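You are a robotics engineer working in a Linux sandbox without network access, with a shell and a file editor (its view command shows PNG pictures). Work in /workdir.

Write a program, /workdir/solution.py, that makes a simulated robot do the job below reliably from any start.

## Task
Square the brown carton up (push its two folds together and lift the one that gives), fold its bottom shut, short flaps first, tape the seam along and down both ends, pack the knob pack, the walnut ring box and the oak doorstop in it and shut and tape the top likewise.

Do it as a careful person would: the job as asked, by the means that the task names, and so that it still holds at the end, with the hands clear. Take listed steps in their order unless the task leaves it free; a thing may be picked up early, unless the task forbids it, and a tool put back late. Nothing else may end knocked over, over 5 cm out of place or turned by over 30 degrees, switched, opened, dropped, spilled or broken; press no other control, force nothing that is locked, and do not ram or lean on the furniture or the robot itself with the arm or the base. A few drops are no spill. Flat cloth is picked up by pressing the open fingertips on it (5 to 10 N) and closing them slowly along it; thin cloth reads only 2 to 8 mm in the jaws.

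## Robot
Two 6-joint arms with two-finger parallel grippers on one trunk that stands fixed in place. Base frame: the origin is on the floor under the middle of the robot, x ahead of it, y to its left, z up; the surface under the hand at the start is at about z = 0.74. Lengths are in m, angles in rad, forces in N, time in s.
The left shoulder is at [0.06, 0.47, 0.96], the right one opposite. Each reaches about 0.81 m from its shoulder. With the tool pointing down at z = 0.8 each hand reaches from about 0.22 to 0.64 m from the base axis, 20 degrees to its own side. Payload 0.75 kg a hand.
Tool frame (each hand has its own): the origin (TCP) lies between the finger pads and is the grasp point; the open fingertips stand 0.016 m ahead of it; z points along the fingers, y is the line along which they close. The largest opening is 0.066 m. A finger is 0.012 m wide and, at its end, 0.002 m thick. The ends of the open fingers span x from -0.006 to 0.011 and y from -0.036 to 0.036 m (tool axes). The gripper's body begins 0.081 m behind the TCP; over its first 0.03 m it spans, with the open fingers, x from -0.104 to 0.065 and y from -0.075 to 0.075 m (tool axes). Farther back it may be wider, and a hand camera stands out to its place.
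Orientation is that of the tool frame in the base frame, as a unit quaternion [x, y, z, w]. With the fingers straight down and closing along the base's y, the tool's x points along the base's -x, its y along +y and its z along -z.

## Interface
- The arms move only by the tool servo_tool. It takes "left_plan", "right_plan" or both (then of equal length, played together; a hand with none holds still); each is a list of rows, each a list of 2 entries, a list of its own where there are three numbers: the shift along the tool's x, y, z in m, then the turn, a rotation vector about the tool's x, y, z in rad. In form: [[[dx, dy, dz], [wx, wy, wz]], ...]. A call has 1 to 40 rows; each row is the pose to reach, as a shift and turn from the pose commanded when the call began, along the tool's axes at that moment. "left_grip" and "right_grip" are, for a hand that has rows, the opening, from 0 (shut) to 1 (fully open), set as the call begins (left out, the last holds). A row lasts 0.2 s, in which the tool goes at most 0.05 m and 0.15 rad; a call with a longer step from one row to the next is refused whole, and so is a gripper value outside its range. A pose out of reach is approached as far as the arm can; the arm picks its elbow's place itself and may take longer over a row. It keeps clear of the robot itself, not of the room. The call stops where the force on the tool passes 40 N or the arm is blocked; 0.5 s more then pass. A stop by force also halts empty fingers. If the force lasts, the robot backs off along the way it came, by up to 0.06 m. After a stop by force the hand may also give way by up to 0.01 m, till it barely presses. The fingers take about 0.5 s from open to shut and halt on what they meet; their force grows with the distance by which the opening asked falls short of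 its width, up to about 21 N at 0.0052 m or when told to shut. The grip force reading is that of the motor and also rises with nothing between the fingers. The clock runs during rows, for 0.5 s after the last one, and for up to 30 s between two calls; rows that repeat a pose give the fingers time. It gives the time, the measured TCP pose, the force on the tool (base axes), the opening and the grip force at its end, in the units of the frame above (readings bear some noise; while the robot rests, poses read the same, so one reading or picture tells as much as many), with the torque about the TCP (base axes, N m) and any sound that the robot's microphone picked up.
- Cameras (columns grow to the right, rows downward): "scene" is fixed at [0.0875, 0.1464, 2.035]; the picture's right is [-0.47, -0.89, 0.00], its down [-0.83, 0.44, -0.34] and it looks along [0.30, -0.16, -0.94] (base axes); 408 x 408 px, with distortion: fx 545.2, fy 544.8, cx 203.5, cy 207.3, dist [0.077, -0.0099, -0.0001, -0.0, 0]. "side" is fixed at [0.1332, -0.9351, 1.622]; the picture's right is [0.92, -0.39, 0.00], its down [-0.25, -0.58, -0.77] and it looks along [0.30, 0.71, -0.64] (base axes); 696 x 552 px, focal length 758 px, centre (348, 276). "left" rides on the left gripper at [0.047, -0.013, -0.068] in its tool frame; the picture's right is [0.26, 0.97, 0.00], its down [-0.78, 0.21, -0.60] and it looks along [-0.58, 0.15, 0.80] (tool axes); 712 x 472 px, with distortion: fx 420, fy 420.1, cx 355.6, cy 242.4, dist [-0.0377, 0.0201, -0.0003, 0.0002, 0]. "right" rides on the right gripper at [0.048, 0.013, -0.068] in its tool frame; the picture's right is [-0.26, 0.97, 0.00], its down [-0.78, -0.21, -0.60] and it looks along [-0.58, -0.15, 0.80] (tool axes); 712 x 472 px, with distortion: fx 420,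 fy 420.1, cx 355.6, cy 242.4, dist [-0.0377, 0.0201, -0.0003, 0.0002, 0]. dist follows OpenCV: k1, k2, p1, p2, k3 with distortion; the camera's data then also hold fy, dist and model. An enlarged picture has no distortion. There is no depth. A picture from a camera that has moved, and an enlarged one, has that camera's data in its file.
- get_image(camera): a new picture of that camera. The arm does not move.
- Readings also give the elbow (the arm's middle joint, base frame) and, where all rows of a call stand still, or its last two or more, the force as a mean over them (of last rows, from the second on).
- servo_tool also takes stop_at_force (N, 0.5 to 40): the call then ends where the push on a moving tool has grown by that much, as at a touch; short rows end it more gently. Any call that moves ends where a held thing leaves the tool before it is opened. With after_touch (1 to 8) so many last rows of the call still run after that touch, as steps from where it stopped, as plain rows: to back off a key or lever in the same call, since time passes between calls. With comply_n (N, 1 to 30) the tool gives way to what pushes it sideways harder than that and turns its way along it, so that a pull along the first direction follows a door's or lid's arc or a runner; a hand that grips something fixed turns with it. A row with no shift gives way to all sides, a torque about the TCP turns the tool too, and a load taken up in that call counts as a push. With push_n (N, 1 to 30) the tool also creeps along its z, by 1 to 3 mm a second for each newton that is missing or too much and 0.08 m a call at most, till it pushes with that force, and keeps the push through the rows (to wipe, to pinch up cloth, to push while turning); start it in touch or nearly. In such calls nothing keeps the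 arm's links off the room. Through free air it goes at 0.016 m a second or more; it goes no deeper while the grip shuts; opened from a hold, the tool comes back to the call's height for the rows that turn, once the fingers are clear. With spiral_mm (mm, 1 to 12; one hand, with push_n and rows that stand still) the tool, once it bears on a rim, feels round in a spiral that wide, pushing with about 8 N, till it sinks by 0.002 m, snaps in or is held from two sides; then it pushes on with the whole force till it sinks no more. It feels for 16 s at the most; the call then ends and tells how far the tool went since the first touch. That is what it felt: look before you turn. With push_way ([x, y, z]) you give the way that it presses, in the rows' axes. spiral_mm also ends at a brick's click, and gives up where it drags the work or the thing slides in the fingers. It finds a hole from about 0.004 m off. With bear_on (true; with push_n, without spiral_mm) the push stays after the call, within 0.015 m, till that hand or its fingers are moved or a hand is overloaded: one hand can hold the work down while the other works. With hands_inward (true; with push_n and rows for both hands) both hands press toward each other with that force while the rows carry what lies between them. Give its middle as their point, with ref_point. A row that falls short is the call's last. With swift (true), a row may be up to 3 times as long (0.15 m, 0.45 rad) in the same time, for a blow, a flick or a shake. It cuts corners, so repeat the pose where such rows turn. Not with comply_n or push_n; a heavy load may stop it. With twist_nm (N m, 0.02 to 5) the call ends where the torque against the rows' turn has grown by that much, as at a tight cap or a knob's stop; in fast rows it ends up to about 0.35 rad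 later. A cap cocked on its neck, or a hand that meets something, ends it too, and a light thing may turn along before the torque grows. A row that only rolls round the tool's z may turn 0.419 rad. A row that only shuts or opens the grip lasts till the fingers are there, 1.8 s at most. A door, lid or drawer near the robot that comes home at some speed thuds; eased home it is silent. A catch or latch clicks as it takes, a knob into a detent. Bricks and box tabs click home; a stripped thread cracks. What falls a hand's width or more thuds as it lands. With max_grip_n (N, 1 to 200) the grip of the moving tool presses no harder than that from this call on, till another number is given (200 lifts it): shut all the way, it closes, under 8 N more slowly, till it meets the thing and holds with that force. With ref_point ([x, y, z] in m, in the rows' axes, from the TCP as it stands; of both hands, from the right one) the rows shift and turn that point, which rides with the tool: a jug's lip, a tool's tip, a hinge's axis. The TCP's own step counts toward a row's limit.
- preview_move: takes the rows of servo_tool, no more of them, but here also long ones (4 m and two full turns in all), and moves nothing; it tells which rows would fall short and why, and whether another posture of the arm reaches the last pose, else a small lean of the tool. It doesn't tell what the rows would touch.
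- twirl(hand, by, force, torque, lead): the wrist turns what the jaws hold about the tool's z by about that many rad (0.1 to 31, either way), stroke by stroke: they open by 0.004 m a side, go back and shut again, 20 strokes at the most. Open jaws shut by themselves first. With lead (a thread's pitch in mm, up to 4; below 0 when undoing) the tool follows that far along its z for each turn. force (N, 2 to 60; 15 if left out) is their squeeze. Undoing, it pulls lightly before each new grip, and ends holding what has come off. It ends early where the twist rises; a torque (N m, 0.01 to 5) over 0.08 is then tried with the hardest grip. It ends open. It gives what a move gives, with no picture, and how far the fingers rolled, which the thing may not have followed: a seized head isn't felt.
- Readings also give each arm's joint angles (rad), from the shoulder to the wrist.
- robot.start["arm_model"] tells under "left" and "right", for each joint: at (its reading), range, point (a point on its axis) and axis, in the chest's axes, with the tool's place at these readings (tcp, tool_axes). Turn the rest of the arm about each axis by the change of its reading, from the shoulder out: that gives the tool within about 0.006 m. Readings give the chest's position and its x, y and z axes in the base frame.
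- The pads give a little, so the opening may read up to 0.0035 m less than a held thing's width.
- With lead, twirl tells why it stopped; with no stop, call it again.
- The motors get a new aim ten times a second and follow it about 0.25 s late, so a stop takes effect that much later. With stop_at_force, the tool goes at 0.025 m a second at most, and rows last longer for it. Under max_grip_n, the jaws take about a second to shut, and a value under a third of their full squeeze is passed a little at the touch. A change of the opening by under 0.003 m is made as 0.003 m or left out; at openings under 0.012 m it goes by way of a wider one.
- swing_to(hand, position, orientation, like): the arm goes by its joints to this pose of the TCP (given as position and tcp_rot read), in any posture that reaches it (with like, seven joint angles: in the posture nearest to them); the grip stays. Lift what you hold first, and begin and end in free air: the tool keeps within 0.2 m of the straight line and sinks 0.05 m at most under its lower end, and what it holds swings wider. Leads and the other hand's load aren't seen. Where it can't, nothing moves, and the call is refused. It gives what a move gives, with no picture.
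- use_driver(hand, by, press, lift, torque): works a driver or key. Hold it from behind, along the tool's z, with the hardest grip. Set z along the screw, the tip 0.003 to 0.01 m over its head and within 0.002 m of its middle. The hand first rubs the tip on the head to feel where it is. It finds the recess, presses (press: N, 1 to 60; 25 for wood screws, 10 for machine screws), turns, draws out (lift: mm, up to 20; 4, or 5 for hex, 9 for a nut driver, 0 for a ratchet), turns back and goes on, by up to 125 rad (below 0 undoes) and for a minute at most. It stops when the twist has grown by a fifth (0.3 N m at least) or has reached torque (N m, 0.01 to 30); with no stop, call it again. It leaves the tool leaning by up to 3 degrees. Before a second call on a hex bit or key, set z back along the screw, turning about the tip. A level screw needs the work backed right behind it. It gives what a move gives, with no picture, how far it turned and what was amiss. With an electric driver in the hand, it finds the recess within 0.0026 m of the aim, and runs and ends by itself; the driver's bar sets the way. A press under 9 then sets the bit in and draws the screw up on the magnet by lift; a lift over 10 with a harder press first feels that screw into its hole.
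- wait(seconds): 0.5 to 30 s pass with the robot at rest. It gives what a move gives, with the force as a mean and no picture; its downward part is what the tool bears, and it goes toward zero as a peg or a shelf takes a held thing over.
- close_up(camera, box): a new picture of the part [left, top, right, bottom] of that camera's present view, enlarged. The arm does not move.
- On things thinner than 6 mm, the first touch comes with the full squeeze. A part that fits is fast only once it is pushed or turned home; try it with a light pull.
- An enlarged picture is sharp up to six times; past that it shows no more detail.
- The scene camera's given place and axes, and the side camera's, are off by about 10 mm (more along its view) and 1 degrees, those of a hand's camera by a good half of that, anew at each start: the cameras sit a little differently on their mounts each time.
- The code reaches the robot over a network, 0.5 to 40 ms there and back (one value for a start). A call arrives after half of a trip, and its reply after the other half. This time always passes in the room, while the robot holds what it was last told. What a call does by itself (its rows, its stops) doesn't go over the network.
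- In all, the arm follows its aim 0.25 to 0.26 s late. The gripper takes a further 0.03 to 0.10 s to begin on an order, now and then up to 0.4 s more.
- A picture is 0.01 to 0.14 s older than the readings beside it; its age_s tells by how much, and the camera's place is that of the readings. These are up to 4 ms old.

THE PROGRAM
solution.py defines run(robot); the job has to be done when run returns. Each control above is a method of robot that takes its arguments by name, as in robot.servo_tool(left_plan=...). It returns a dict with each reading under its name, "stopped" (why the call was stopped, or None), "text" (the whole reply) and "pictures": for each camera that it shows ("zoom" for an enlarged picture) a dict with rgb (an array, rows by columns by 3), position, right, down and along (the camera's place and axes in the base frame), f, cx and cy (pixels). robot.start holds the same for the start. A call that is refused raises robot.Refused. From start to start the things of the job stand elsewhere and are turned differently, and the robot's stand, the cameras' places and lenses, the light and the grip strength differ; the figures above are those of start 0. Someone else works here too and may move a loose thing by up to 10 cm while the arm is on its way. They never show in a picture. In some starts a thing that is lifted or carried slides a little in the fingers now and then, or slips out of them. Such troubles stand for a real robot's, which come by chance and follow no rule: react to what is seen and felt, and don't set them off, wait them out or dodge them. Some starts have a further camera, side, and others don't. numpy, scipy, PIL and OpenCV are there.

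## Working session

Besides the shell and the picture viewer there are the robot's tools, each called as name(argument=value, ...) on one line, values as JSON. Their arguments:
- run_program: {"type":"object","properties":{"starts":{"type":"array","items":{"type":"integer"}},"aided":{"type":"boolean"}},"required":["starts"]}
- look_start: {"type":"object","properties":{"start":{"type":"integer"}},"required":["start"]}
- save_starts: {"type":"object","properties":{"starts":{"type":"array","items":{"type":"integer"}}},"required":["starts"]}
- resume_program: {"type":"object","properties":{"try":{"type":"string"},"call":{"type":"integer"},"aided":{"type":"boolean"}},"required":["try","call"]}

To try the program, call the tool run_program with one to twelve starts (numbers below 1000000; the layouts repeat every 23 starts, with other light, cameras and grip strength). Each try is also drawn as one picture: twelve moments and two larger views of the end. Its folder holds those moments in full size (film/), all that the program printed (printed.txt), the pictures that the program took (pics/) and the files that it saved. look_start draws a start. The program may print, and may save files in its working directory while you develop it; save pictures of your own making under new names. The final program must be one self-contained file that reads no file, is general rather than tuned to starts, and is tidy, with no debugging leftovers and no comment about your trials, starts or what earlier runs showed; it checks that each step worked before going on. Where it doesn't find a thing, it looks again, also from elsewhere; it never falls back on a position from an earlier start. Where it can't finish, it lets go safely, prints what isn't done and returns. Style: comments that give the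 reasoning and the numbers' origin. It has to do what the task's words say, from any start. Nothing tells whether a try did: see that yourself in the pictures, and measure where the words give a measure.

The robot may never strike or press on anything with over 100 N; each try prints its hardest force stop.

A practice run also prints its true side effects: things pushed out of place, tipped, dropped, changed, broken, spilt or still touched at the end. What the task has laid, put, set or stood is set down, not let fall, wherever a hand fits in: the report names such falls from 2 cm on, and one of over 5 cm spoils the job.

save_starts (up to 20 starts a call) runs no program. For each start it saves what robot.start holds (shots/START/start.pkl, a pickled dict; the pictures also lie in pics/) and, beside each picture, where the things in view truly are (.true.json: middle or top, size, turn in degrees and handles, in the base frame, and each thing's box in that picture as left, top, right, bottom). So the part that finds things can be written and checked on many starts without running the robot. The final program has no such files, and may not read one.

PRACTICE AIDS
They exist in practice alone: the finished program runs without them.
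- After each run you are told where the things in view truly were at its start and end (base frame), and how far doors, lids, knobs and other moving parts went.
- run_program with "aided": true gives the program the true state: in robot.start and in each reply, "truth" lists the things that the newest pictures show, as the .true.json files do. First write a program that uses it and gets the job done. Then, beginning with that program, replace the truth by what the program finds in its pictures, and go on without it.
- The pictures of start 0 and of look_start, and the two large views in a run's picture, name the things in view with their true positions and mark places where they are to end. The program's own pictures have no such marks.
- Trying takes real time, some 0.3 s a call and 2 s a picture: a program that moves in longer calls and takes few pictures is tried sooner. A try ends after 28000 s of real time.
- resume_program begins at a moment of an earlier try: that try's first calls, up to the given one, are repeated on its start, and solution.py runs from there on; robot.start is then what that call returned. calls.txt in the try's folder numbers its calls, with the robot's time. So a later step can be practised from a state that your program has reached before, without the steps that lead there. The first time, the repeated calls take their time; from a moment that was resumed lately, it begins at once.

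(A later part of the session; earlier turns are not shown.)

run_program(starts=[137,139,142,144,146,147,148,149,150,152,153,158])

```text
start 137: the program ran to its end; ended at 1386 s after 775 calls; force stops 0; side effects: none; picture: runs/115_start137/film.png
truly, at the start (base frame, m): brown carton middle [0.391, -0.124, 0.742], turned -98.0 degrees; knob pack middle [0.551, 0.024, 0.756], turned 0.0 degrees; brown carton inside top [0.349, -0.118, 0.808], turned -98.0 degrees; walnut ring box middle [0.576, 0.191, 0.759], turned -159.0 degrees; oak doorstop middle [0.368, 0.101, 0.757], turned -85.0 degrees; brown carton back wall middle [0.373, -0.252, 0.75], turned to 178.0 degrees (shut 90.0, open 0.0); brown carton back top flap middle [0.453, -0.264, 0.75], turned to 0.0 degrees (shut 90.0, open 0.0); brown carton left wall middle [0.395, -0.094, 0.748], turned to 2.0 degrees (shut 90.0, open 0.0); brown carton front top flap middle [0.471, -0.135, 0.742], turned to 0.0 degrees (shut 90.0, open 0.0); brown carton left top flap middle [0.471, -0.105, 0.748], turned to 0.0 degrees (shut 90.0, open 0.0); brown carton back bottom flap middle [0.292, -0.241, 0.75], turned to 0.0 degrees (shut 90.0, open 0.0); brown carton front bottom flap middle [0.31, -0.113, 0.742], turned to 0.0 degrees (shut 90.0, open 0.0); brown carton left bottom flap middle [0.318, -0.083, 0.748], turned to 0.0 degrees (shut 90.0, open 0.0); brown carton right bottom flap middle [0.292, -0.272, 0.744], turned to -0.0 degrees (shut 90.0, open 0.0); red tape gun middle [0.463, -0.43, 0.769], turned 22.0 degrees; carton leaflet middle [0.769, -0.155, 0.873], turned -90.0 degrees
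truly, at the end (base frame, m): brown carton middle [0.33, -0.093, 0.79], turned 147.0 degrees; knob pack middle [0.422, -0.062, 0.763], turned 56.0 degrees; brown carton inside top [0.367, -0.038, 0.748], turned 147.0 degrees; walnut ring box middle [0.344, -0.064, 0.762], turned 58.0 degrees; oak doorstop middle [0.313, -0.005, 0.764], turned -124.0 degrees; red tape gun middle [0.464, -0.426, 0.769], turned 22.0 degrees
truly, parts that move: brown carton back wall turns from 90 (shut) to 0 (open) degrees: 178 at the start, 45 to 178 on the way, 92.1 at the end; brown carton back top flap turns from 90 (shut) to 0 (open) degrees: 0 at the start, -1.6 to 90.4 on the way, 90.4 at the end; brown carton left wall turns from 90 (shut) to 0 (open) degrees: 2 at the start, 2 to 135 on the way, 87.9 at the end; brown carton front top flap turns from 90 (shut) to 0 (open) degrees: 0 at the start, -0.6 to 90.4 on the way, 90.2 at the end; brown carton left top flap turns from 90 (shut) to 0 (open) degrees: 0 at the start, 0 to 145.3 on the way, 90.1 at the end; brown carton back bottom flap turns from 90 (shut) to 0 (open) degrees: 0 at the start, 0 to 90.4 on the way, 90 at the end; brown carton front bottom flap turns from 90 (shut) to 0 (open) degrees: 0 at the start, 0 to 90.6 on the way, 90 at the end; brown carton left bottom flap turns from 90 (shut) to 0 (open) degrees: 0 at the start, -11.6 to 147.8 on the way, 89.7 at the end
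The carton is packed, shut and taped.

start 139: the program ran to its end; ended at 1434 s after 805 calls; force stops 0; side effects: none; picture: runs/115_start139/film.png
truly, at the start (base frame, m): brown carton middle [0.457, -0.094, 0.742], turned -110.0 degrees; knob pack middle [0.571, 0.137, 0.756], turned 24.0 degrees; brown carton inside top [0.417, -0.079, 0.808], turned -110.0 degrees; walnut ring box middle [0.362, 0.078, 0.759], turned 71.0 degrees; oak doorstop middle [0.395, 0.205, 0.757], turned -154.0 degrees; brown carton back bottom flap middle [0.335, -0.187, 0.75], turned to 0.0 degrees (shut 90.0, open 0.0); brown carton front bottom flap middle [0.38, -0.066, 0.742], turned to 0.0 degrees (shut 90.0, open 0.0); brown carton left bottom flap middle [0.394, -0.039, 0.748], turned to 0.0 degrees (shut 90.0, open 0.0); brown carton right bottom flap middle [0.329, -0.217, 0.744], turned to -0.0 degrees (shut 90.0, open 0.0); brown carton back wall middle [0.412, -0.216, 0.75], turned to 178.0 degrees (shut 90.0, open 0.0); brown carton left wall middle [0.467, -0.066, 0.748], turned to 2.0 degrees (shut 90.0, open 0.0); brown carton right wall middle [0.401, -0.244, 0.744], turned to 2.0 degrees (shut 90.0, open 0.0); brown carton back top flap middle [0.488, -0.244, 0.75], turned to 0.0 degrees (shut 90.0, open 0.0); brown carton left top flap middle [0.54, -0.092, 0.748], turned to 0.0 degrees (shut 90.0, open 0.0); brown carton front top flap middle [0.533, -0.122, 0.742], turned to 0.0 degrees (shut 90.0, open 0.0); brown carton right top flap middle [0.474, -0.271, 0.744], turned to -0.0 degrees (shut 90.0, open 0.0)
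truly, at the end (base frame, m): brown carton middle [0.33, -0.085, 0.79], turned 146.0 degrees; knob pack middle [0.411, -0.069, 0.763], turned -122.0 degrees; brown carton inside top [0.367, -0.029, 0.748], turned 146.0 degrees; walnut ring box middle [0.382, 0.001, 0.763], turned 147.0 degrees; oak doorstop middle [0.317, 0.005, 0.764], turned -120.0 degrees; red tape gun middle [0.42, -0.422, 0.769], turned 12.0 degrees
truly, parts that move: brown carton back bottom flap turns from 90 (shut) to 0 (open) degrees: 0 at the start, 0 to 90.4 on the way, 90 at the end; brown carton front bottom flap turns from 90 (shut) to 0 (open) degrees: 0 at the start, -0.4 to 90.4 on the way, 90 at the end; brown carton left bottom flap turns from 90 (shut) to 0 (open) degrees: 0 at the start, -11.2 to 146.8 on the way, 89.7 at the end; brown carton right bottom flap turns from 90 (shut) to 0 (open) degrees: -0 at the start, -12.1 to 148.5 on the way, 89.7 at the end; brown carton back wall turns from 90 (shut) to 0 (open) degrees: 178 at the start, 45 to 178 on the way, 92.6 at the end; brown carton left wall turns from 90 (shut) to 0 (open) degrees: 2 at the start, 2 to 135 on the way, 87.4 at the end; brown carton right wall turns from 90 (shut) to 0 (open) degrees: 2 at the start, 2 to 135 on the way, 87.4 at the end; brown carton back top flap turns from 90 (shut) to 0 (open) degrees: 0 at the start, -1.2 to 90.4 on the way, 90.4 at the end
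The carton is packed, shut and taped.

start 142: the program ran to its end; ended at 1595 s after 919 calls; force stops 0; side effects: none; picture: runs/115_start142/film.png
truly, at the start (base frame, m): brown carton middle [0.466, -0.102, 0.742], turned -105.0 degrees; knob pack middle [0.434, 0.086, 0.756], turned 160.0 degrees; brown carton inside top [0.426, -0.091, 0.808], turned -105.0 degrees; walnut ring box middle [0.313, -0.013, 0.759], turned -89.0 degrees; oak doorstop middle [0.51, 0.171, 0.757], turned 7.0 degrees; brown carton back bottom flap middle [0.354, -0.206, 0.75], turned to 0.0 degrees (shut 90.0, open 0.0); brown carton right bottom flap middle [0.35, -0.236, 0.744], turned to -0.0 degrees (shut 90.0, open 0.0); brown carton left bottom flap middle [0.4, -0.052, 0.748], turned to 0.0 degrees (shut 90.0, open 0.0); brown carton back wall middle [0.432, -0.227, 0.75], turned to 178.0 degrees (shut 90.0, open 0.0); brown carton front bottom flap middle [0.388, -0.08, 0.742], turned to 0.0 degrees (shut 90.0, open 0.0); brown carton right wall middle [0.424, -0.256, 0.744], turned to 2.0 degrees (shut 90.0, open 0.0); brown carton left wall middle [0.474, -0.073, 0.748], turned to 2.0 degrees (shut 90.0, open 0.0); brown carton back top flap middle [0.511, -0.249, 0.75], turned to 0.0 degrees (shut 90.0, open 0.0); brown carton right top flap middle [0.499, -0.277, 0.744], turned to -0.0 degrees (shut 90.0, open 0.0); brown carton front top flap middle [0.545, -0.123, 0.742], turned to 0.0 degrees (shut 90.0, open 0.0); brown carton left top flap middle [0.549, -0.093, 0.748], turned to 0.0 degrees (shut 90.0, open 0.0)
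truly, at the end (base frame, m): brown carton middle [0.335, -0.088, 0.79], turned 145.0 degrees; knob pack middle [0.427, -0.064, 0.763], turned 55.0 degrees; brown carton inside top [0.373, -0.033, 0.748], turned 145.0 degrees; walnut ring box middle [0.383, -0.009, 0.764], turned -35.0 degrees; oak doorstop middle [0.315, -0.001, 0.764], turned -122.0 degrees; red tape gun middle [0.456, -0.457, 0.769], turned 14.0 degrees
truly, parts that move: brown carton back bottom flap turns from 90 (shut) to 0 (open) degrees: 0 at the start, 0 to 90.4 on the way, 90 at the end; brown carton right bottom flap turns from 90 (shut) to 0 (open) degrees: -0 at the start, -10.9 to 147.5 on the way, 89.7 at the end; brown carton left bottom flap turns from 90 (shut) to 0 (open) degrees: 0 at the start, -11.2 to 147.1 on the way, 89.7 at the end; brown carton back wall turns from 90 (shut) to 0 (open) degrees: 178 at the start, 45 to 178 on the way, 92.3 at the end; brown carton front bottom flap turns from 90 (shut) to 0 (open) degrees: 0 at the start, 0 to 90.4 on the way, 90 at the end; brown carton right wall turns from 90 (shut) to 0 (open) degrees: 2 at the start, 2 to 135.1 on the way, 87.7 at the end; brown carton left wall turns from 90 (shut) to 0 (open) degrees: 2 at the start, 2 to 135.1 on the way, 87.7 at the end; brown carton back top flap turns from 90 (shut) to 0 (open) degrees: 0 at the start, -1.8 to 90.4 on the way, 90.4 at the end
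Trouble: stopped in row 9 (right hand): the held thing left the tool; the commanded pose is now the measured one
The carton is packed, shut and taped.

start 144: the program ran to its end; ended at 1484 s after 809 calls; force stops 0; side effects: none; picture: runs/115_start144/film.png
truly, at the start (base frame, m): brown carton middle [0.321, -0.143, 0.742], turned -101.0 degrees; knob pack middle [0.517, -0.065, 0.756], turned -52.0 degrees; brown carton inside top [0.28, -0.135, 0.808], turned -101.0 degrees; walnut ring box middle [0.358, 0.026, 0.759], turned 142.0 degrees; oak doorstop middle [0.488, 0.101, 0.757], turned -169.0 degrees; brown carton back top flap middle [0.376, -0.286, 0.75], turned to 0.0 degrees (shut 90.0, open 0.0); brown carton right top flap middle [0.367, -0.315, 0.744], turned to -0.0 degrees (shut 90.0, open 0.0); brown carton back wall middle [0.297, -0.271, 0.75], turned to 178.0 degrees (shut 90.0, open 0.0); brown carton right wall middle [0.291, -0.3, 0.744], turned to 2.0 degrees (shut 90.0, open 0.0); brown carton front top flap middle [0.401, -0.159, 0.742], turned to 0.0 degrees (shut 90.0, open 0.0); brown carton left wall middle [0.327, -0.114, 0.748], turned to 2.0 degrees (shut 90.0, open 0.0); brown carton left bottom flap middle [0.251, -0.099, 0.748], turned to 0.0 degrees (shut 90.0, open 0.0); brown carton back bottom flap middle [0.217, -0.255, 0.75], turned to 0.0 degrees (shut 90.0, open 0.0); brown carton left top flap middle [0.403, -0.128, 0.748], turned to 0.0 degrees (shut 90.0, open 0.0); brown carton right bottom flap middle [0.215, -0.286, 0.744], turned to -0.0 degrees (shut 90.0, open 0.0); red tape gun middle [0.415, -0.544, 0.769], turned 15.0 degrees
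truly, at the end (base frame, m): brown carton middle [0.323, -0.093, 0.79], turned 145.0 degrees; knob pack middle [0.418, -0.068, 0.763], turned 56.0 degrees; brown carton inside top [0.361, -0.039, 0.748], turned 145.0 degrees; walnut ring box middle [0.373, -0.01, 0.763], turned -35.0 degrees; oak doorstop middle [0.313, 0.002, 0.764], turned 52.0 degrees; red tape gun middle [0.413, -0.544, 0.769], turned 15.0 degrees
truly, parts that move: brown carton back top flap turns from 90 (shut) to 0 (open) degrees: 0 at the start, -4 to 90.4 on the way, 90.4 at the end; brown carton right top flap turns from 90 (shut) to 0 (open) degrees: -0 at the start, -0 to 142.2 on the way, 90 at the end; brown carton back wall turns from 90 (shut) to 0 (open) degrees: 178 at the start, 45 to 178 on the way, 92.6 at the end; brown carton right wall turns from 90 (shut) to 0 (open) degrees: 2 at the start, 2 to 135 on the way, 87.4 at the end; brown carton front top flap turns from 90 (shut) to 0 (open) degrees: 0 at the start, -0.6 to 90.4 on the way, 90.3 at the end; brown carton left wall turns from 90 (shut) to 0 (open) degrees: 2 at the start, 2 to 135 on the way, 87.4 at the end; brown carton left bottom flap turns from 90 (shut) to 0 (open) degrees: 0 at the start, -12.1 to 147.6 on the way, 89.7 at the end; brown carton back bottom flap turns from 90 (shut) to 0 (open) degrees: 0 at the start, 0 to 90.4 on the way, 90 at the end
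The carton is packed, shut and taped.

start 146: the program ran to its end; ended at 1436 s after 794 calls; force stops 0; side effects: none; picture: runs/115_start146/film.png
truly, at the start (base frame, m): brown carton middle [0.353, -0.218, 0.742], turned -78.0 degrees; knob pack middle [0.548, -0.03, 0.756], turned -77.0 degrees; brown carton inside top [0.312, -0.227, 0.808], turned -78.0 degrees; walnut ring box middle [0.552, 0.094, 0.759], turned -135.0 degrees; oak doorstop middle [0.367, 0.046, 0.757], turned 115.0 degrees; brown carton back wall middle [0.381, -0.345, 0.75], turned to 178.0 degrees (shut 90.0, open 0.0); brown carton back top flap middle [0.461, -0.328, 0.75], turned to 0.0 degrees (shut 90.0, open 0.0); brown carton back bottom flap middle [0.302, -0.363, 0.75], turned to 0.0 degrees (shut 90.0, open 0.0); brown carton front top flap middle [0.433, -0.201, 0.742], turned to 0.0 degrees (shut 90.0, open 0.0); brown carton left wall middle [0.347, -0.189, 0.748], turned to 2.0 degrees (shut 90.0, open 0.0); red tape gun middle [0.426, -0.504, 0.769], turned 10.0 degrees; brown carton left top flap middle [0.423, -0.172, 0.748], turned to 0.0 degrees (shut 90.0, open 0.0); brown carton front bottom flap middle [0.274, -0.236, 0.742], turned to 0.0 degrees (shut 90.0, open 0.0); brown carton left bottom flap middle [0.271, -0.205, 0.748], turned to 0.0 degrees (shut 90.0, open 0.0); carton leaflet middle [0.704, -0.263, 0.873], turned -89.0 degrees
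truly, at the end (base frame, m): brown carton middle [0.327, -0.094, 0.79], turned 144.0 degrees; knob pack middle [0.423, -0.066, 0.763], turned 53.0 degrees; brown carton inside top [0.366, -0.04, 0.748], turned 144.0 degrees; walnut ring box middle [0.34, -0.061, 0.764], turned 142.0 degrees; oak doorstop middle [0.317, 0.002, 0.764], turned 54.0 degrees; red tape gun middle [0.422, -0.505, 0.769], turned 10.0 degrees
truly, parts that move: brown carton back wall turns from 90 (shut) to 0 (open) degrees: 178 at the start, 45 to 178 on the way, 93 at the end; brown carton back top flap turns from 90 (shut) to 0 (open) degrees: 0 at the start, -2.6 to 90.4 on the way, 90.4 at the end; brown carton back bottom flap turns from 90 (shut) to 0 (open) degrees: 0 at the start, 0 to 90.4 on the way, 90 at the end; brown carton front top flap turns from 90 (shut) to 0 (open) degrees: 0 at the start, -2 to 90.4 on the way, 90.3 at the end; brown carton left wall turns from 90 (shut) to 0 (open) degrees: 2 at the start, 2 to 135 on the way, 87 at the end; brown carton left top flap turns from 90 (shut) to 0 (open) degrees: 0 at the start, -0.1 to 145.3 on the way, 90.1 at the end; brown carton front bottom flap turns from 90 (shut) to 0 (open) degrees: 0 at the start, 0 to 90.4 on the way, 90 at the end; brown carton left bottom flap turns from 90 (shut) to 0 (open) degrees: 0 at the start, -10.4 to 147 on the way, 89.7 at the end
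The carton is packed, shut and taped.

start 147: the program ran to its end; ended at 1821 s after 1056 calls; force stops 0; side effects: none; picture: runs/115_start147/film.png
truly, at the start (base frame, m): knob pack middle [0.423, -0.036, 0.756], turned 14.0 degrees; brown carton inside top [0.44, -0.207, 0.808], turned -128.0 degrees; walnut ring box middle [0.398, 0.048, 0.759], turned -91.0 degrees; oak doorstop middle [0.503, 0.094, 0.757], turned 129.0 degrees; brown carton back wall middle [0.394, -0.336, 0.75], turned to 178.0 degrees (shut 90.0, open 0.0); brown carton back bottom flap middle [0.329, -0.286, 0.75], turned to 0.0 degrees (shut 90.0, open 0.0); brown carton right wall middle [0.375, -0.36, 0.744], turned to 2.0 degrees (shut 90.0, open 0.0); brown carton right bottom flap middle [0.314, -0.312, 0.744], turned to -0.0 degrees (shut 90.0, open 0.0); brown carton back top flap middle [0.458, -0.386, 0.75], turned to 0.0 degrees (shut 90.0, open 0.0); brown carton left bottom flap middle [0.43, -0.162, 0.748], turned to 0.0 degrees (shut 90.0, open 0.0); brown carton right top flap middle [0.436, -0.407, 0.744], turned to -0.0 degrees (shut 90.0, open 0.0); brown carton left wall middle [0.492, -0.209, 0.748], turned to 2.0 degrees (shut 90.0, open 0.0); brown carton front bottom flap middle [0.409, -0.183, 0.742], turned to 0.0 degrees (shut 90.0, open 0.0); brown carton front top flap middle [0.537, -0.283, 0.742], turned to 0.0 degrees (shut 90.0, open 0.0); brown carton left top flap middle [0.553, -0.257, 0.748], turned to 0.0 degrees (shut 90.0, open 0.0); red tape gun middle [0.475, -0.539, 0.769], turned 11.0 degrees
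truly, at the end (base frame, m): brown carton middle [0.317, -0.093, 0.79], turned 145.0 degrees; knob pack middle [0.407, -0.066, 0.763], turned 54.0 degrees; brown carton inside top [0.355, -0.038, 0.748], turned 145.0 degrees; walnut ring box middle [0.369, -0.007, 0.763], turned -34.0 degrees; oak doorstop middle [0.303, -0.005, 0.764], turned -121.0 degrees; red tape gun middle [0.473, -0.539, 0.769], turned 10.0 degrees
truly, parts that move: brown carton back wall turns from 90 (shut) to 0 (open) degrees: 178 at the start, 45 to 178 on the way, 93 at the end; brown carton back bottom flap turns from 90 (shut) to 0 (open) degrees: 0 at the start, 0 to 90.4 on the way, 90 at the end; brown carton right wall turns from 90 (shut) to 0 (open) degrees: 2 at the start, 2 to 135.1 on the way, 87 at the end; brown carton right bottom flap turns from 90 (shut) to 0 (open) degrees: -0 at the start, -10.2 to 147.3 on the way, 89.7 at the end; brown carton back top flap turns from 90 (shut) to 0 (open) degrees: 0 at the start, -0.8 to 90.4 on the way, 90.4 at the end; brown carton left bottom flap turns from 90 (shut) to 0 (open) degrees: 0 at the start, -12.7 to 147.8 on the way, 89.7 at the end; brown carton right top flap turns from 90 (shut) to 0 (open) degrees: -0 at the start, -0 to 142.2 on the way, 90 at the end; brown carton left wall turns from 90 (shut) to 0 (open) degrees: 2 at the start, 2 to 135.1 on the way, 87 at the end
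Trouble: the tape gun is not in the hand
The carton is packed, shut and taped.

start 148: the program ran to its end; ended at 1815 s after 1006 calls; force stops 0; side effects: none; picture: runs/115_start148/film.png
truly, at the start (base frame, m): brown carton middle [0.455, -0.186, 0.742], turned -74.0 degrees; knob pack middle [0.524, 0.018, 0.756], turned 136.0 degrees; brown carton inside top [0.415, -0.198, 0.808], turned -74.0 degrees; walnut ring box middle [0.325, -0.009, 0.759], turned 9.0 degrees; oak doorstop middle [0.459, 0.124, 0.757], turned 167.0 degrees; brown carton back bottom flap middle [0.412, -0.333, 0.75], turned to 0.0 degrees (shut 90.0, open 0.0); brown carton back wall middle [0.491, -0.311, 0.75], turned to 178.0 degrees (shut 90.0, open 0.0); brown carton front bottom flap middle [0.377, -0.208, 0.742], turned to 0.0 degrees (shut 90.0, open 0.0); brown carton left bottom flap middle [0.372, -0.178, 0.748], turned to 0.0 degrees (shut 90.0, open 0.0); brown carton left wall middle [0.447, -0.157, 0.748], turned to 2.0 degrees (shut 90.0, open 0.0); brown carton back top flap middle [0.569, -0.289, 0.75], turned to 0.0 degrees (shut 90.0, open 0.0); brown carton front top flap middle [0.533, -0.164, 0.742], turned to 0.0 degrees (shut 90.0, open 0.0); red tape gun middle [0.457, -0.492, 0.769], turned 5.0 degrees; brown carton left top flap middle [0.521, -0.136, 0.748], turned to 0.0 degrees (shut 90.0, open 0.0); carton leaflet middle [0.742, -0.212, 0.873], turned -90.0 degrees
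truly, at the end (base frame, m): brown carton middle [0.32, -0.089, 0.79], turned 145.0 degrees; knob pack middle [0.418, -0.06, 0.763], turned 57.0 degrees; brown carton inside top [0.358, -0.035, 0.748], turned 145.0 degrees; walnut ring box middle [0.373, -0.006, 0.763], turned 55.0 degrees; oak doorstop middle [0.309, -0.003, 0.764], turned -121.0 degrees; red tape gun middle [0.464, -0.491, 0.769], turned 4.0 degrees
truly, parts that move: brown carton back bottom flap turns from 90 (shut) to 0 (open) degrees: 0 at the start, 0 to 90.5 on the way, 90 at the end; brown carton back wall turns from 90 (shut) to 0 (open) degrees: 178 at the start, 45 to 178 on the way, 90.2 at the end; brown carton front bottom flap turns from 90 (shut) to 0 (open) degrees: 0 at the start, 0 to 90.7 on the way, 90 at the end; brown carton left bottom flap turns from 90 (shut) to 0 (open) degrees: 0 at the start, -11.9 to 147.3 on the way, 89.7 at the end; brown carton left wall turns from 90 (shut) to 0 (open) degrees: 2 at the start, 2 to 135.1 on the way, 89.8 at the end; brown carton back top flap turns from 90 (shut) to 0 (open) degrees: 0 at the start, -2.6 to 90.5 on the way, 90.4 at the end; brown carton front top flap turns from 90 (shut) to 0 (open) degrees: 0 at the start, -2.1 to 90.5 on the way, 90.3 at the end; brown carton left top flap turns from 90 (shut) to 0 (open) degrees: 0 at the start, -0.6 to 145.3 on the way, 91.1 at the end
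Trouble: the tape does not run all along the seam and down both ends
The carton is packed, shut and taped.

start 149: the program ran to its end; ended at 1462 s after 834 calls; force stops 0; side effects: none; picture: runs/115_start149/film.png
truly, at the start (base frame, m): brown carton middle [0.413, -0.073, 0.742], turned -68.0 degrees; knob pack middle [0.596, 0.124, 0.756], turned -99.0 degrees; brown carton inside top [0.374, -0.089, 0.808], turned -68.0 degrees; walnut ring box middle [0.349, 0.153, 0.759], turned 140.0 degrees; oak doorstop middle [0.467, 0.135, 0.757], turned -4.0 degrees; brown carton back bottom flap middle [0.386, -0.224, 0.75], turned to 0.0 degrees (shut 90.0, open 0.0); brown carton back wall middle [0.461, -0.194, 0.75], turned to 178.0 degrees (shut 90.0, open 0.0); brown carton front bottom flap middle [0.337, -0.104, 0.742], turned to 0.0 degrees (shut 90.0, open 0.0); brown carton right bottom flap middle [0.401, -0.251, 0.744], turned to -0.0 degrees (shut 90.0, open 0.0); brown carton left bottom flap middle [0.33, -0.074, 0.748], turned to 0.0 degrees (shut 90.0, open 0.0); brown carton right wall middle [0.473, -0.222, 0.744], turned to 2.0 degrees (shut 90.0, open 0.0); brown carton left wall middle [0.402, -0.045, 0.748], turned to 2.0 degrees (shut 90.0, open 0.0); brown carton back top flap middle [0.537, -0.164, 0.75], turned to 0.0 degrees (shut 90.0, open 0.0); brown carton front top flap middle [0.488, -0.043, 0.742], turned to 0.0 degrees (shut 90.0, open 0.0); brown carton right top flap middle [0.544, -0.193, 0.744], turned to -0.0 degrees (shut 90.0, open 0.0); brown carton left top flap middle [0.473, -0.017, 0.748], turned to 0.0 degrees (shut 90.0, open 0.0)
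truly, at the end (base frame, m): brown carton middle [0.325, -0.089, 0.79], turned 148.0 degrees; knob pack middle [0.412, -0.072, 0.763], turned -122.0 degrees; brown carton inside top [0.36, -0.032, 0.748], turned 148.0 degrees; walnut ring box middle [0.373, 0.001, 0.764], turned 149.0 degrees; oak doorstop middle [0.304, 0.0, 0.764], turned -120.0 degrees; red tape gun middle [0.463, -0.436, 0.769], turned 24.0 degrees
truly, parts that move: brown carton back bottom flap turns from 90 (shut) to 0 (open) degrees: 0 at the start, -1.5 to 90.4 on the way, 90 at the end; brown carton back wall turns from 90 (shut) to 0 (open) degrees: 178 at the start, 45 to 178 on the way, 92.4 at the end; brown carton front bottom flap turns from 90 (shut) to 0 (open) degrees: 0 at the start, -0.9 to 90.4 on the way, 90 at the end; brown carton right bottom flap turns from 90 (shut) to 0 (open) degrees: -0 at the start, -10.9 to 146.3 on the way, 89.7 at the end; brown carton left bottom flap turns from 90 (shut) to 0 (open) degrees: 0 at the start, -11.8 to 148 on the way, 89.7 at the end; brown carton right wall turns from 90 (shut) to 0 (open) degrees: 2 at the start, 2 to 135 on the way, 87.6 at the end; brown carton left wall turns from 90 (shut) to 0 (open) degrees: 2 at the start, 2 to 135 on the way, 87.6 at the end; brown carton back top flap turns from 90 (shut) to 0 (open) degrees: 0 at the start, -2.7 to 90.4 on the way, 90.4 at the end
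The carton is packed, shut and taped.

start 150: the program ran to its end; ended at 1727 s after 957 calls; force stops 0; side effects: parcel gun on the floor; picture: runs/115_start150/film.png
truly, at the start (base frame, m): brown carton middle [0.415, -0.146, 0.742], turned -78.0 degrees; knob pack middle [0.491, 0.047, 0.756], turned 176.0 degrees; brown carton inside top [0.373, -0.155, 0.808], turned -78.0 degrees; walnut ring box middle [0.545, 0.129, 0.759], turned -49.0 degrees; oak doorstop middle [0.336, 0.127, 0.757], turned 179.0 degrees; brown carton back bottom flap middle [0.362, -0.29, 0.75], turned to 0.0 degrees (shut 90.0, open 0.0); brown carton front bottom flap middle [0.335, -0.163, 0.742], turned to 0.0 degrees (shut 90.0, open 0.0); brown carton left bottom flap middle [0.333, -0.133, 0.748], turned to 0.0 degrees (shut 90.0, open 0.0); brown carton back wall middle [0.442, -0.273, 0.75], turned to 178.0 degrees (shut 90.0, open 0.0); brown carton right bottom flap middle [0.372, -0.319, 0.744], turned to -0.0 degrees (shut 90.0, open 0.0); brown carton left wall middle [0.408, -0.117, 0.748], turned to 2.0 degrees (shut 90.0, open 0.0); brown carton right wall middle [0.448, -0.303, 0.744], turned to 2.0 degrees (shut 90.0, open 0.0); brown carton back top flap middle [0.521, -0.256, 0.75], turned to 0.0 degrees (shut 90.0, open 0.0); brown carton left top flap middle [0.484, -0.1, 0.748], turned to 0.0 degrees (shut 90.0, open 0.0); brown carton front top flap middle [0.494, -0.129, 0.742], turned to 0.0 degrees (shut 90.0, open 0.0); brown carton right top flap middle [0.524, -0.286, 0.744], turned to -0.0 degrees (shut 90.0, open 0.0)
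truly, at the end (base frame, m): brown carton middle [0.324, -0.091, 0.79], turned 143.0 degrees; knob pack middle [0.412, -0.08, 0.763], turned 53.0 degrees; brown carton inside top [0.364, -0.037, 0.748], turned 143.0 degrees; walnut ring box middle [0.342, -0.06, 0.762], turned -126.0 degrees; oak doorstop middle [0.317, 0.004, 0.764], turned 52.0 degrees
truly, parts that move: brown carton back bottom flap turns from 90 (shut) to 0 (open) degrees: 0 at the start, -0.4 to 90.4 on the way, 90 at the end; brown carton front bottom flap turns from 90 (shut) to 0 (open) degrees: 0 at the start, -0.4 to 90.4 on the way, 90 at the end; brown carton left bottom flap turns from 90 (shut) to 0 (open) degrees: 0 at the start, -11.8 to 147.1 on the way, 89.7 at the end; brown carton back wall turns from 90 (shut) to 0 (open) degrees: 178 at the start, 45 to 178 on the way, 92.8 at the end; brown carton right bottom flap turns from 90 (shut) to 0 (open) degrees: -0 at the start, -10.9 to 148 on the way, 89.7 at the end; brown carton left wall turns from 90 (shut) to 0 (open) degrees: 2 at the start, 2 to 135 on the way, 87.2 at the end; brown carton right wall turns from 90 (shut) to 0 (open) degrees: 2 at the start, 2 to 135 on the way, 87.2 at the end; brown carton back top flap turns from 90 (shut) to 0 (open) degrees: 0 at the start, -0.7 to 90.4 on the way, 90.4 at the end
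Trouble: stopped in row 19 (right hand): the held thing left the tool; the commanded pose is now the measured one
Trouble: the tape gun is not to be had
Trouble: the tape gun is not to be had
Trouble: the tape gun is not to be had
Not done: shutting and taping the top

start 152: the program ran to its end; ended at 1022 s after 588 calls; force stops 0; side effects: parcel gun is still touched; picture: runs/115_start152/film.png
truly, at the start (base frame, m): brown carton middle [0.424, -0.128, 0.742], turned -81.0 degrees; knob pack middle [0.612, 0.048, 0.756], turned -90.0 degrees; brown carton inside top [0.382, -0.135, 0.808], turned -81.0 degrees; walnut ring box middle [0.373, 0.04, 0.759], turned -61.0 degrees; oak doorstop middle [0.467, 0.191, 0.757], turned 178.0 degrees; brown carton back wall middle [0.444, -0.257, 0.75], turned to 178.0 degrees (shut 90.0, open 0.0); brown carton back top flap middle [0.524, -0.244, 0.75], turned to 0.0 degrees (shut 90.0, open 0.0); brown carton back bottom flap middle [0.363, -0.269, 0.75], turned to 0.0 degrees (shut 90.0, open 0.0); red tape gun middle [0.498, -0.439, 0.769], turned 15.0 degrees; brown carton front top flap middle [0.504, -0.116, 0.742], turned to 0.0 degrees (shut 90.0, open 0.0); brown carton left wall middle [0.419, -0.099, 0.748], turned to 2.0 degrees (shut 90.0, open 0.0); brown carton front bottom flap middle [0.343, -0.141, 0.742], turned to 0.0 degrees (shut 90.0, open 0.0); brown carton left top flap middle [0.496, -0.087, 0.748], turned to 0.0 degrees (shut 90.0, open 0.0); brown carton left bottom flap middle [0.343, -0.11, 0.748], turned to 0.0 degrees (shut 90.0, open 0.0); carton leaflet middle [0.819, -0.155, 0.873], turned -90.0 degrees
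truly, at the end (base frame, m): brown carton middle [0.32, -0.11, 0.854], turned -36.0 degrees; knob pack middle [0.612, 0.048, 0.756], turned -90.0 degrees; brown carton inside top [0.359, -0.055, 0.896], turned -36.0 degrees; walnut ring box middle [0.611, -0.216, 0.759], turned -122.0 degrees; oak doorstop middle [0.467, 0.191, 0.757], turned 178.0 degrees; red tape gun middle [0.482, -0.432, 0.946], turned 17.0 degrees; brown carton right wall middle [0.44, -0.114, 0.854], turned to 87.3 degrees (shut 90.0, open 0.0); brown carton right bottom flap middle [0.414, -0.093, 0.898], turned to 90.8 degrees (shut 90.0, open 0.0); brown carton front bottom flap middle [0.339, -0.083, 0.902], turned to 90.3 degrees (shut 90.0, open 0.0); parquetry leaflet middle [0.811, -0.61, 0.873], turned 90.0 degrees; brown carton back bottom flap middle [0.383, -0.032, 0.902], turned to 90.4 degrees (shut 90.0, open 0.0); brown carton front top flap middle [0.32, -0.11, 0.773], turned to 0.2 degrees (shut 90.0, open 0.0)
truly, parts that move: brown carton back wall turns from 90 (shut) to 0 (open) degrees: 178 at the start, 45 to 178 on the way, 92.7 at the end; brown carton back top flap turns from 90 (shut) to 0 (open) degrees: 0 at the start, -1.1 to 2.2 on the way, 1.7 at the end; brown carton back bottom flap turns from 90 (shut) to 0 (open) degrees: 0 at the start, -0.3 to 90.4 on the way, 90.4 at the end; brown carton front top flap turns from 90 (shut) to 0 (open) degrees: 0 at the start, -0.1 to 2.4 on the way, 0.2 at the end; brown carton left wall turns from 90 (shut) to 0 (open) degrees: 2 at the start, 2 to 135 on the way, 87.3 at the end; brown carton front bottom flap turns from 90 (shut) to 0 (open) degrees: 0 at the start, -1.5 to 90.5 on the way, 90.3 at the end;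 brown carton left top flap turns from 90 (shut) to 0 (open) degrees: 0 at the start, 0 to 0 on the way, 0 at the end; brown carton left bottom flap turns from 90 (shut) to 0 (open) degrees: 0 at the start, -10.4 to 147.5 on the way, 90.5 at the end
Trouble: the right arm does not reach [ 0.503 -0.425  1.054]
Trouble: the right arm does not reach [ 0.505 -0.425  1.055]
Trouble: the right arm does not reach [ 0.508 -0.424  1.057]
Trouble: the right arm does not reach [ 0.509 -0.423  1.058]
Not done: shutting and taping the bottom; turning it over; packing the first item; packing the second item; packing the third item; shutting and taping the top

start 153: the program ran to its end; ended at 1515 s after 839 calls; force stops 0; side effects: none; picture: runs/115_start153/film.png
truly, at the start (base frame, m): brown carton middle [0.475, -0.118, 0.742], turned -103.0 degrees; knob pack middle [0.572, 0.123, 0.756], turned 60.0 degrees; brown carton inside top [0.434, -0.109, 0.808], turned -103.0 degrees; walnut ring box middle [0.322, 0.053, 0.759], turned 0.0 degrees; oak doorstop middle [0.476, 0.123, 0.757], turned -94.0 degrees; brown carton back bottom flap middle [0.368, -0.228, 0.75], turned to 0.0 degrees (shut 90.0, open 0.0); brown carton front bottom flap middle [0.396, -0.101, 0.742], turned to 0.0 degrees (shut 90.0, open 0.0); brown carton left bottom flap middle [0.406, -0.072, 0.748], turned to 0.0 degrees (shut 90.0, open 0.0); brown carton back wall middle [0.447, -0.245, 0.75], turned to 178.0 degrees (shut 90.0, open 0.0); brown carton left wall middle [0.482, -0.089, 0.748], turned to 2.0 degrees (shut 90.0, open 0.0); brown carton back top flap middle [0.526, -0.263, 0.75], turned to 0.0 degrees (shut 90.0, open 0.0); brown carton front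 top flap middle [0.555, -0.136, 0.742], turned to 0.0 degrees (shut 90.0, open 0.0); brown carton left top flap middle [0.557, -0.106, 0.748], turned to 0.0 degrees (shut 90.0, open 0.0); red tape gun middle [0.466, -0.438, 0.769], turned 18.0 degrees
truly, at the end (base frame, m): brown carton middle [0.331, -0.093, 0.79], turned 148.0 degrees; knob pack middle [0.414, -0.079, 0.763], turned -121.0 degrees; brown carton inside top [0.367, -0.037, 0.748], turned 148.0 degrees; walnut ring box middle [0.345, -0.064, 0.764], turned 148.0 degrees; oak doorstop middle [0.316, -0.003, 0.764], turned 56.0 degrees; red tape gun middle [0.461, -0.438, 0.769], turned 18.0 degrees
truly, parts that move: brown carton back bottom flap turns from 90 (shut) to 0 (open) degrees: 0 at the start, 0 to 90.4 on the way, 90 at the end; brown carton front bottom flap turns from 90 (shut) to 0 (open) degrees: 0 at the start, 0 to 90.5 on the way, 90 at the end; brown carton left bottom flap turns from 90 (shut) to 0 (open) degrees: 0 at the start, -11.6 to 147.4 on the way, 89.7 at the end; brown carton back wall turns from 90 (shut) to 0 (open) degrees: 178 at the start, 45 to 178 on the way, 93 at the end; brown carton left wall turns from 90 (shut) to 0 (open) degrees: 2 at the start, 2 to 135.1 on the way, 87 at the end; brown carton back top flap turns from 90 (shut) to 0 (open) degrees: 0 at the start, -0.5 to 90.4 on the way, 90.4 at the end; brown carton front top flap turns from 90 (shut) to 0 (open) degrees: 0 at the start, -2.2 to 90.4 on the way, 90.3 at the end; brown carton left top flap turns from 90 (shut) to 0 (open) degrees: 0 at the start, -0.5 to 145.2 on the way, 90 at the end
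The carton is packed, shut and taped.

start 158: the program ran to its end; ended at 1566 s after 878 calls; force stops 0; side effects: none; picture: runs/115_start158/film.png
truly, at the start (base frame, m): brown carton middle [0.44, -0.14, 0.742], turned -90.0 degrees; knob pack middle [0.612, -0.049, 0.756], turned 121.0 degrees; brown carton inside top [0.398, -0.14, 0.808], turned -90.0 degrees; walnut ring box middle [0.323, 0.123, 0.759], turned 63.0 degrees; oak doorstop middle [0.546, 0.146, 0.757], turned 142.0 degrees; brown carton back bottom flap middle [0.359, -0.27, 0.75], turned to 0.0 degrees (shut 90.0, open 0.0); brown carton back wall middle [0.44, -0.27, 0.75], turned to 178.0 degrees (shut 90.0, open 0.0); brown carton right bottom flap middle [0.363, -0.3, 0.744], turned to -0.0 degrees (shut 90.0, open 0.0); brown carton right wall middle [0.44, -0.3, 0.744], turned to 2.0 degrees (shut 90.0, open 0.0); brown carton back top flap middle [0.521, -0.27, 0.75], turned to 0.0 degrees (shut 90.0, open 0.0); brown carton front bottom flap middle [0.359, -0.14, 0.742], turned to 0.0 degrees (shut 90.0, open 0.0); brown carton right top flap middle [0.517, -0.3, 0.744], turned to -0.0 degrees (shut 90.0, open 0.0); brown carton left bottom flap middle [0.363, -0.11, 0.748], turned to 0.0 degrees (shut 90.0, open 0.0); brown carton left wall middle [0.44, -0.11, 0.748], turned to 2.0 degrees (shut 90.0, open 0.0); brown carton front top flap middle [0.521, -0.14, 0.742], turned to 0.0 degrees (shut 90.0, open 0.0); brown carton left top flap middle [0.517, -0.11, 0.748], turned to 0.0 degrees (shut 90.0, open 0.0)
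truly, at the end (base frame, m): brown carton middle [0.328, -0.098, 0.79], turned 145.0 degrees; knob pack middle [0.422, -0.069, 0.763], turned 56.0 degrees; brown carton inside top [0.366, -0.043, 0.748], turned 145.0 degrees; walnut ring box middle [0.345, -0.067, 0.764], turned -126.0 degrees; oak doorstop middle [0.31, -0.016, 0.764], turned -123.0 degrees; red tape gun middle [0.48, -0.511, 0.769], turned 10.0 degrees
truly, parts that move: brown carton back bottom flap turns from 90 (shut) to 0 (open) degrees: 0 at the start, -2.2 to 90.4 on the way, 90 at the end; brown carton back wall turns from 90 (shut) to 0 (open) degrees: 178 at the start, 45 to 178 on the way, 92.1 at the end; brown carton right bottom flap turns from 90 (shut) to 0 (open) degrees: -0 at the start, -10.9 to 146.9 on the way, 89.7 at the end; brown carton right wall turns from 90 (shut) to 0 (open) degrees: 2 at the start, 2 to 135.1 on the way, 87.9 at the end; brown carton back top flap turns from 90 (shut) to 0 (open) degrees: 0 at the start, -0.9 to 90.4 on the way, 90.4 at the end; brown carton front bottom flap turns from 90 (shut) to 0 (open) degrees: 0 at the start, -1.1 to 90.5 on the way, 90 at the end; brown carton right top flap turns from 90 (shut) to 0 (open) degrees: -0 at the start, -0 to 142.1 on the way, 90 at the end; brown carton left bottom flap turns from 90 (shut) to 0 (open) degrees: 0 at the start, -10.8 to 148.5 on the way, 89.7 at the end
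The carton is packed, shut and taped.
```

```bash
cd /workdir; wc -l src/*.py solution.py; cat runs/115_start150/printed.txt | tail -30; tail -40 runs/115_start150/calls.txt | cut -c1-220
```

```text
   495 src/a_core.py
   168 src/b_view.py
   137 src/c_cal.py
   145 src/d_things.py
   131 src/e_look.py
   294 src/f_items.py
   150 src/g_square.py
   182 src/h_flip.py
   111 src/i_flaps.py
   359 src/j_tape.py
    82 src/k_pack.py
    70 src/z_job.py
  2295 solution.py
  4619 total
Trouble: stopped in row 19 (right hand): the held thing left the tool; the commanded pose is now the measured one
Trouble: the tape gun is not to be had
Trouble: the tape gun is not to be had
Trouble: the tape gun is not to be had
Not done: shutting and taping the top
918 1653.1 s servo_tool
919 1653.2 s close_up
920 1653.7 s close_up
921 1653.8 s close_up
922 1654.1 s close_up
923 1654.1 s close_up
924 1654.5 s close_up
925 1660.2 s servo_tool
926 1660.2 s get_image
927 1664.4 s servo_tool
928 1668.5 s servo_tool
929 1668.5 s get_image
930 1671.9 s servo_tool
931 1674.9 s servo_tool
932 1674.9 s get_image
933 1677.6 s servo_tool
934 1682.4 s servo_tool
935 1682.5 s get_image
936 1687.6 s servo_tool
937 1687.6 s close_up
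938 1688.2 s close_up
939 1688.3 s close_up
940 1688.7 s close_up
941 1688.8 s close_up
942 1689.2 s close_up
943 1695.1 s servo_tool
944 1695.1 s get_image
945 1699.8 s servo_tool
946 1704.0 s servo_tool
947 1704.0 s get_image
948 1707.8 s servo_tool
949 1710.8 s servo_tool
950 1710.8 s get_image
951 1714.0 s servo_tool
952 1718.8 s servo_tool
953 1718.8 s get_image
954 1724.4 s servo_tool
955 1726.0 s wait
956 1726.7 s swing_to
957 1727.4 s swing_to
```

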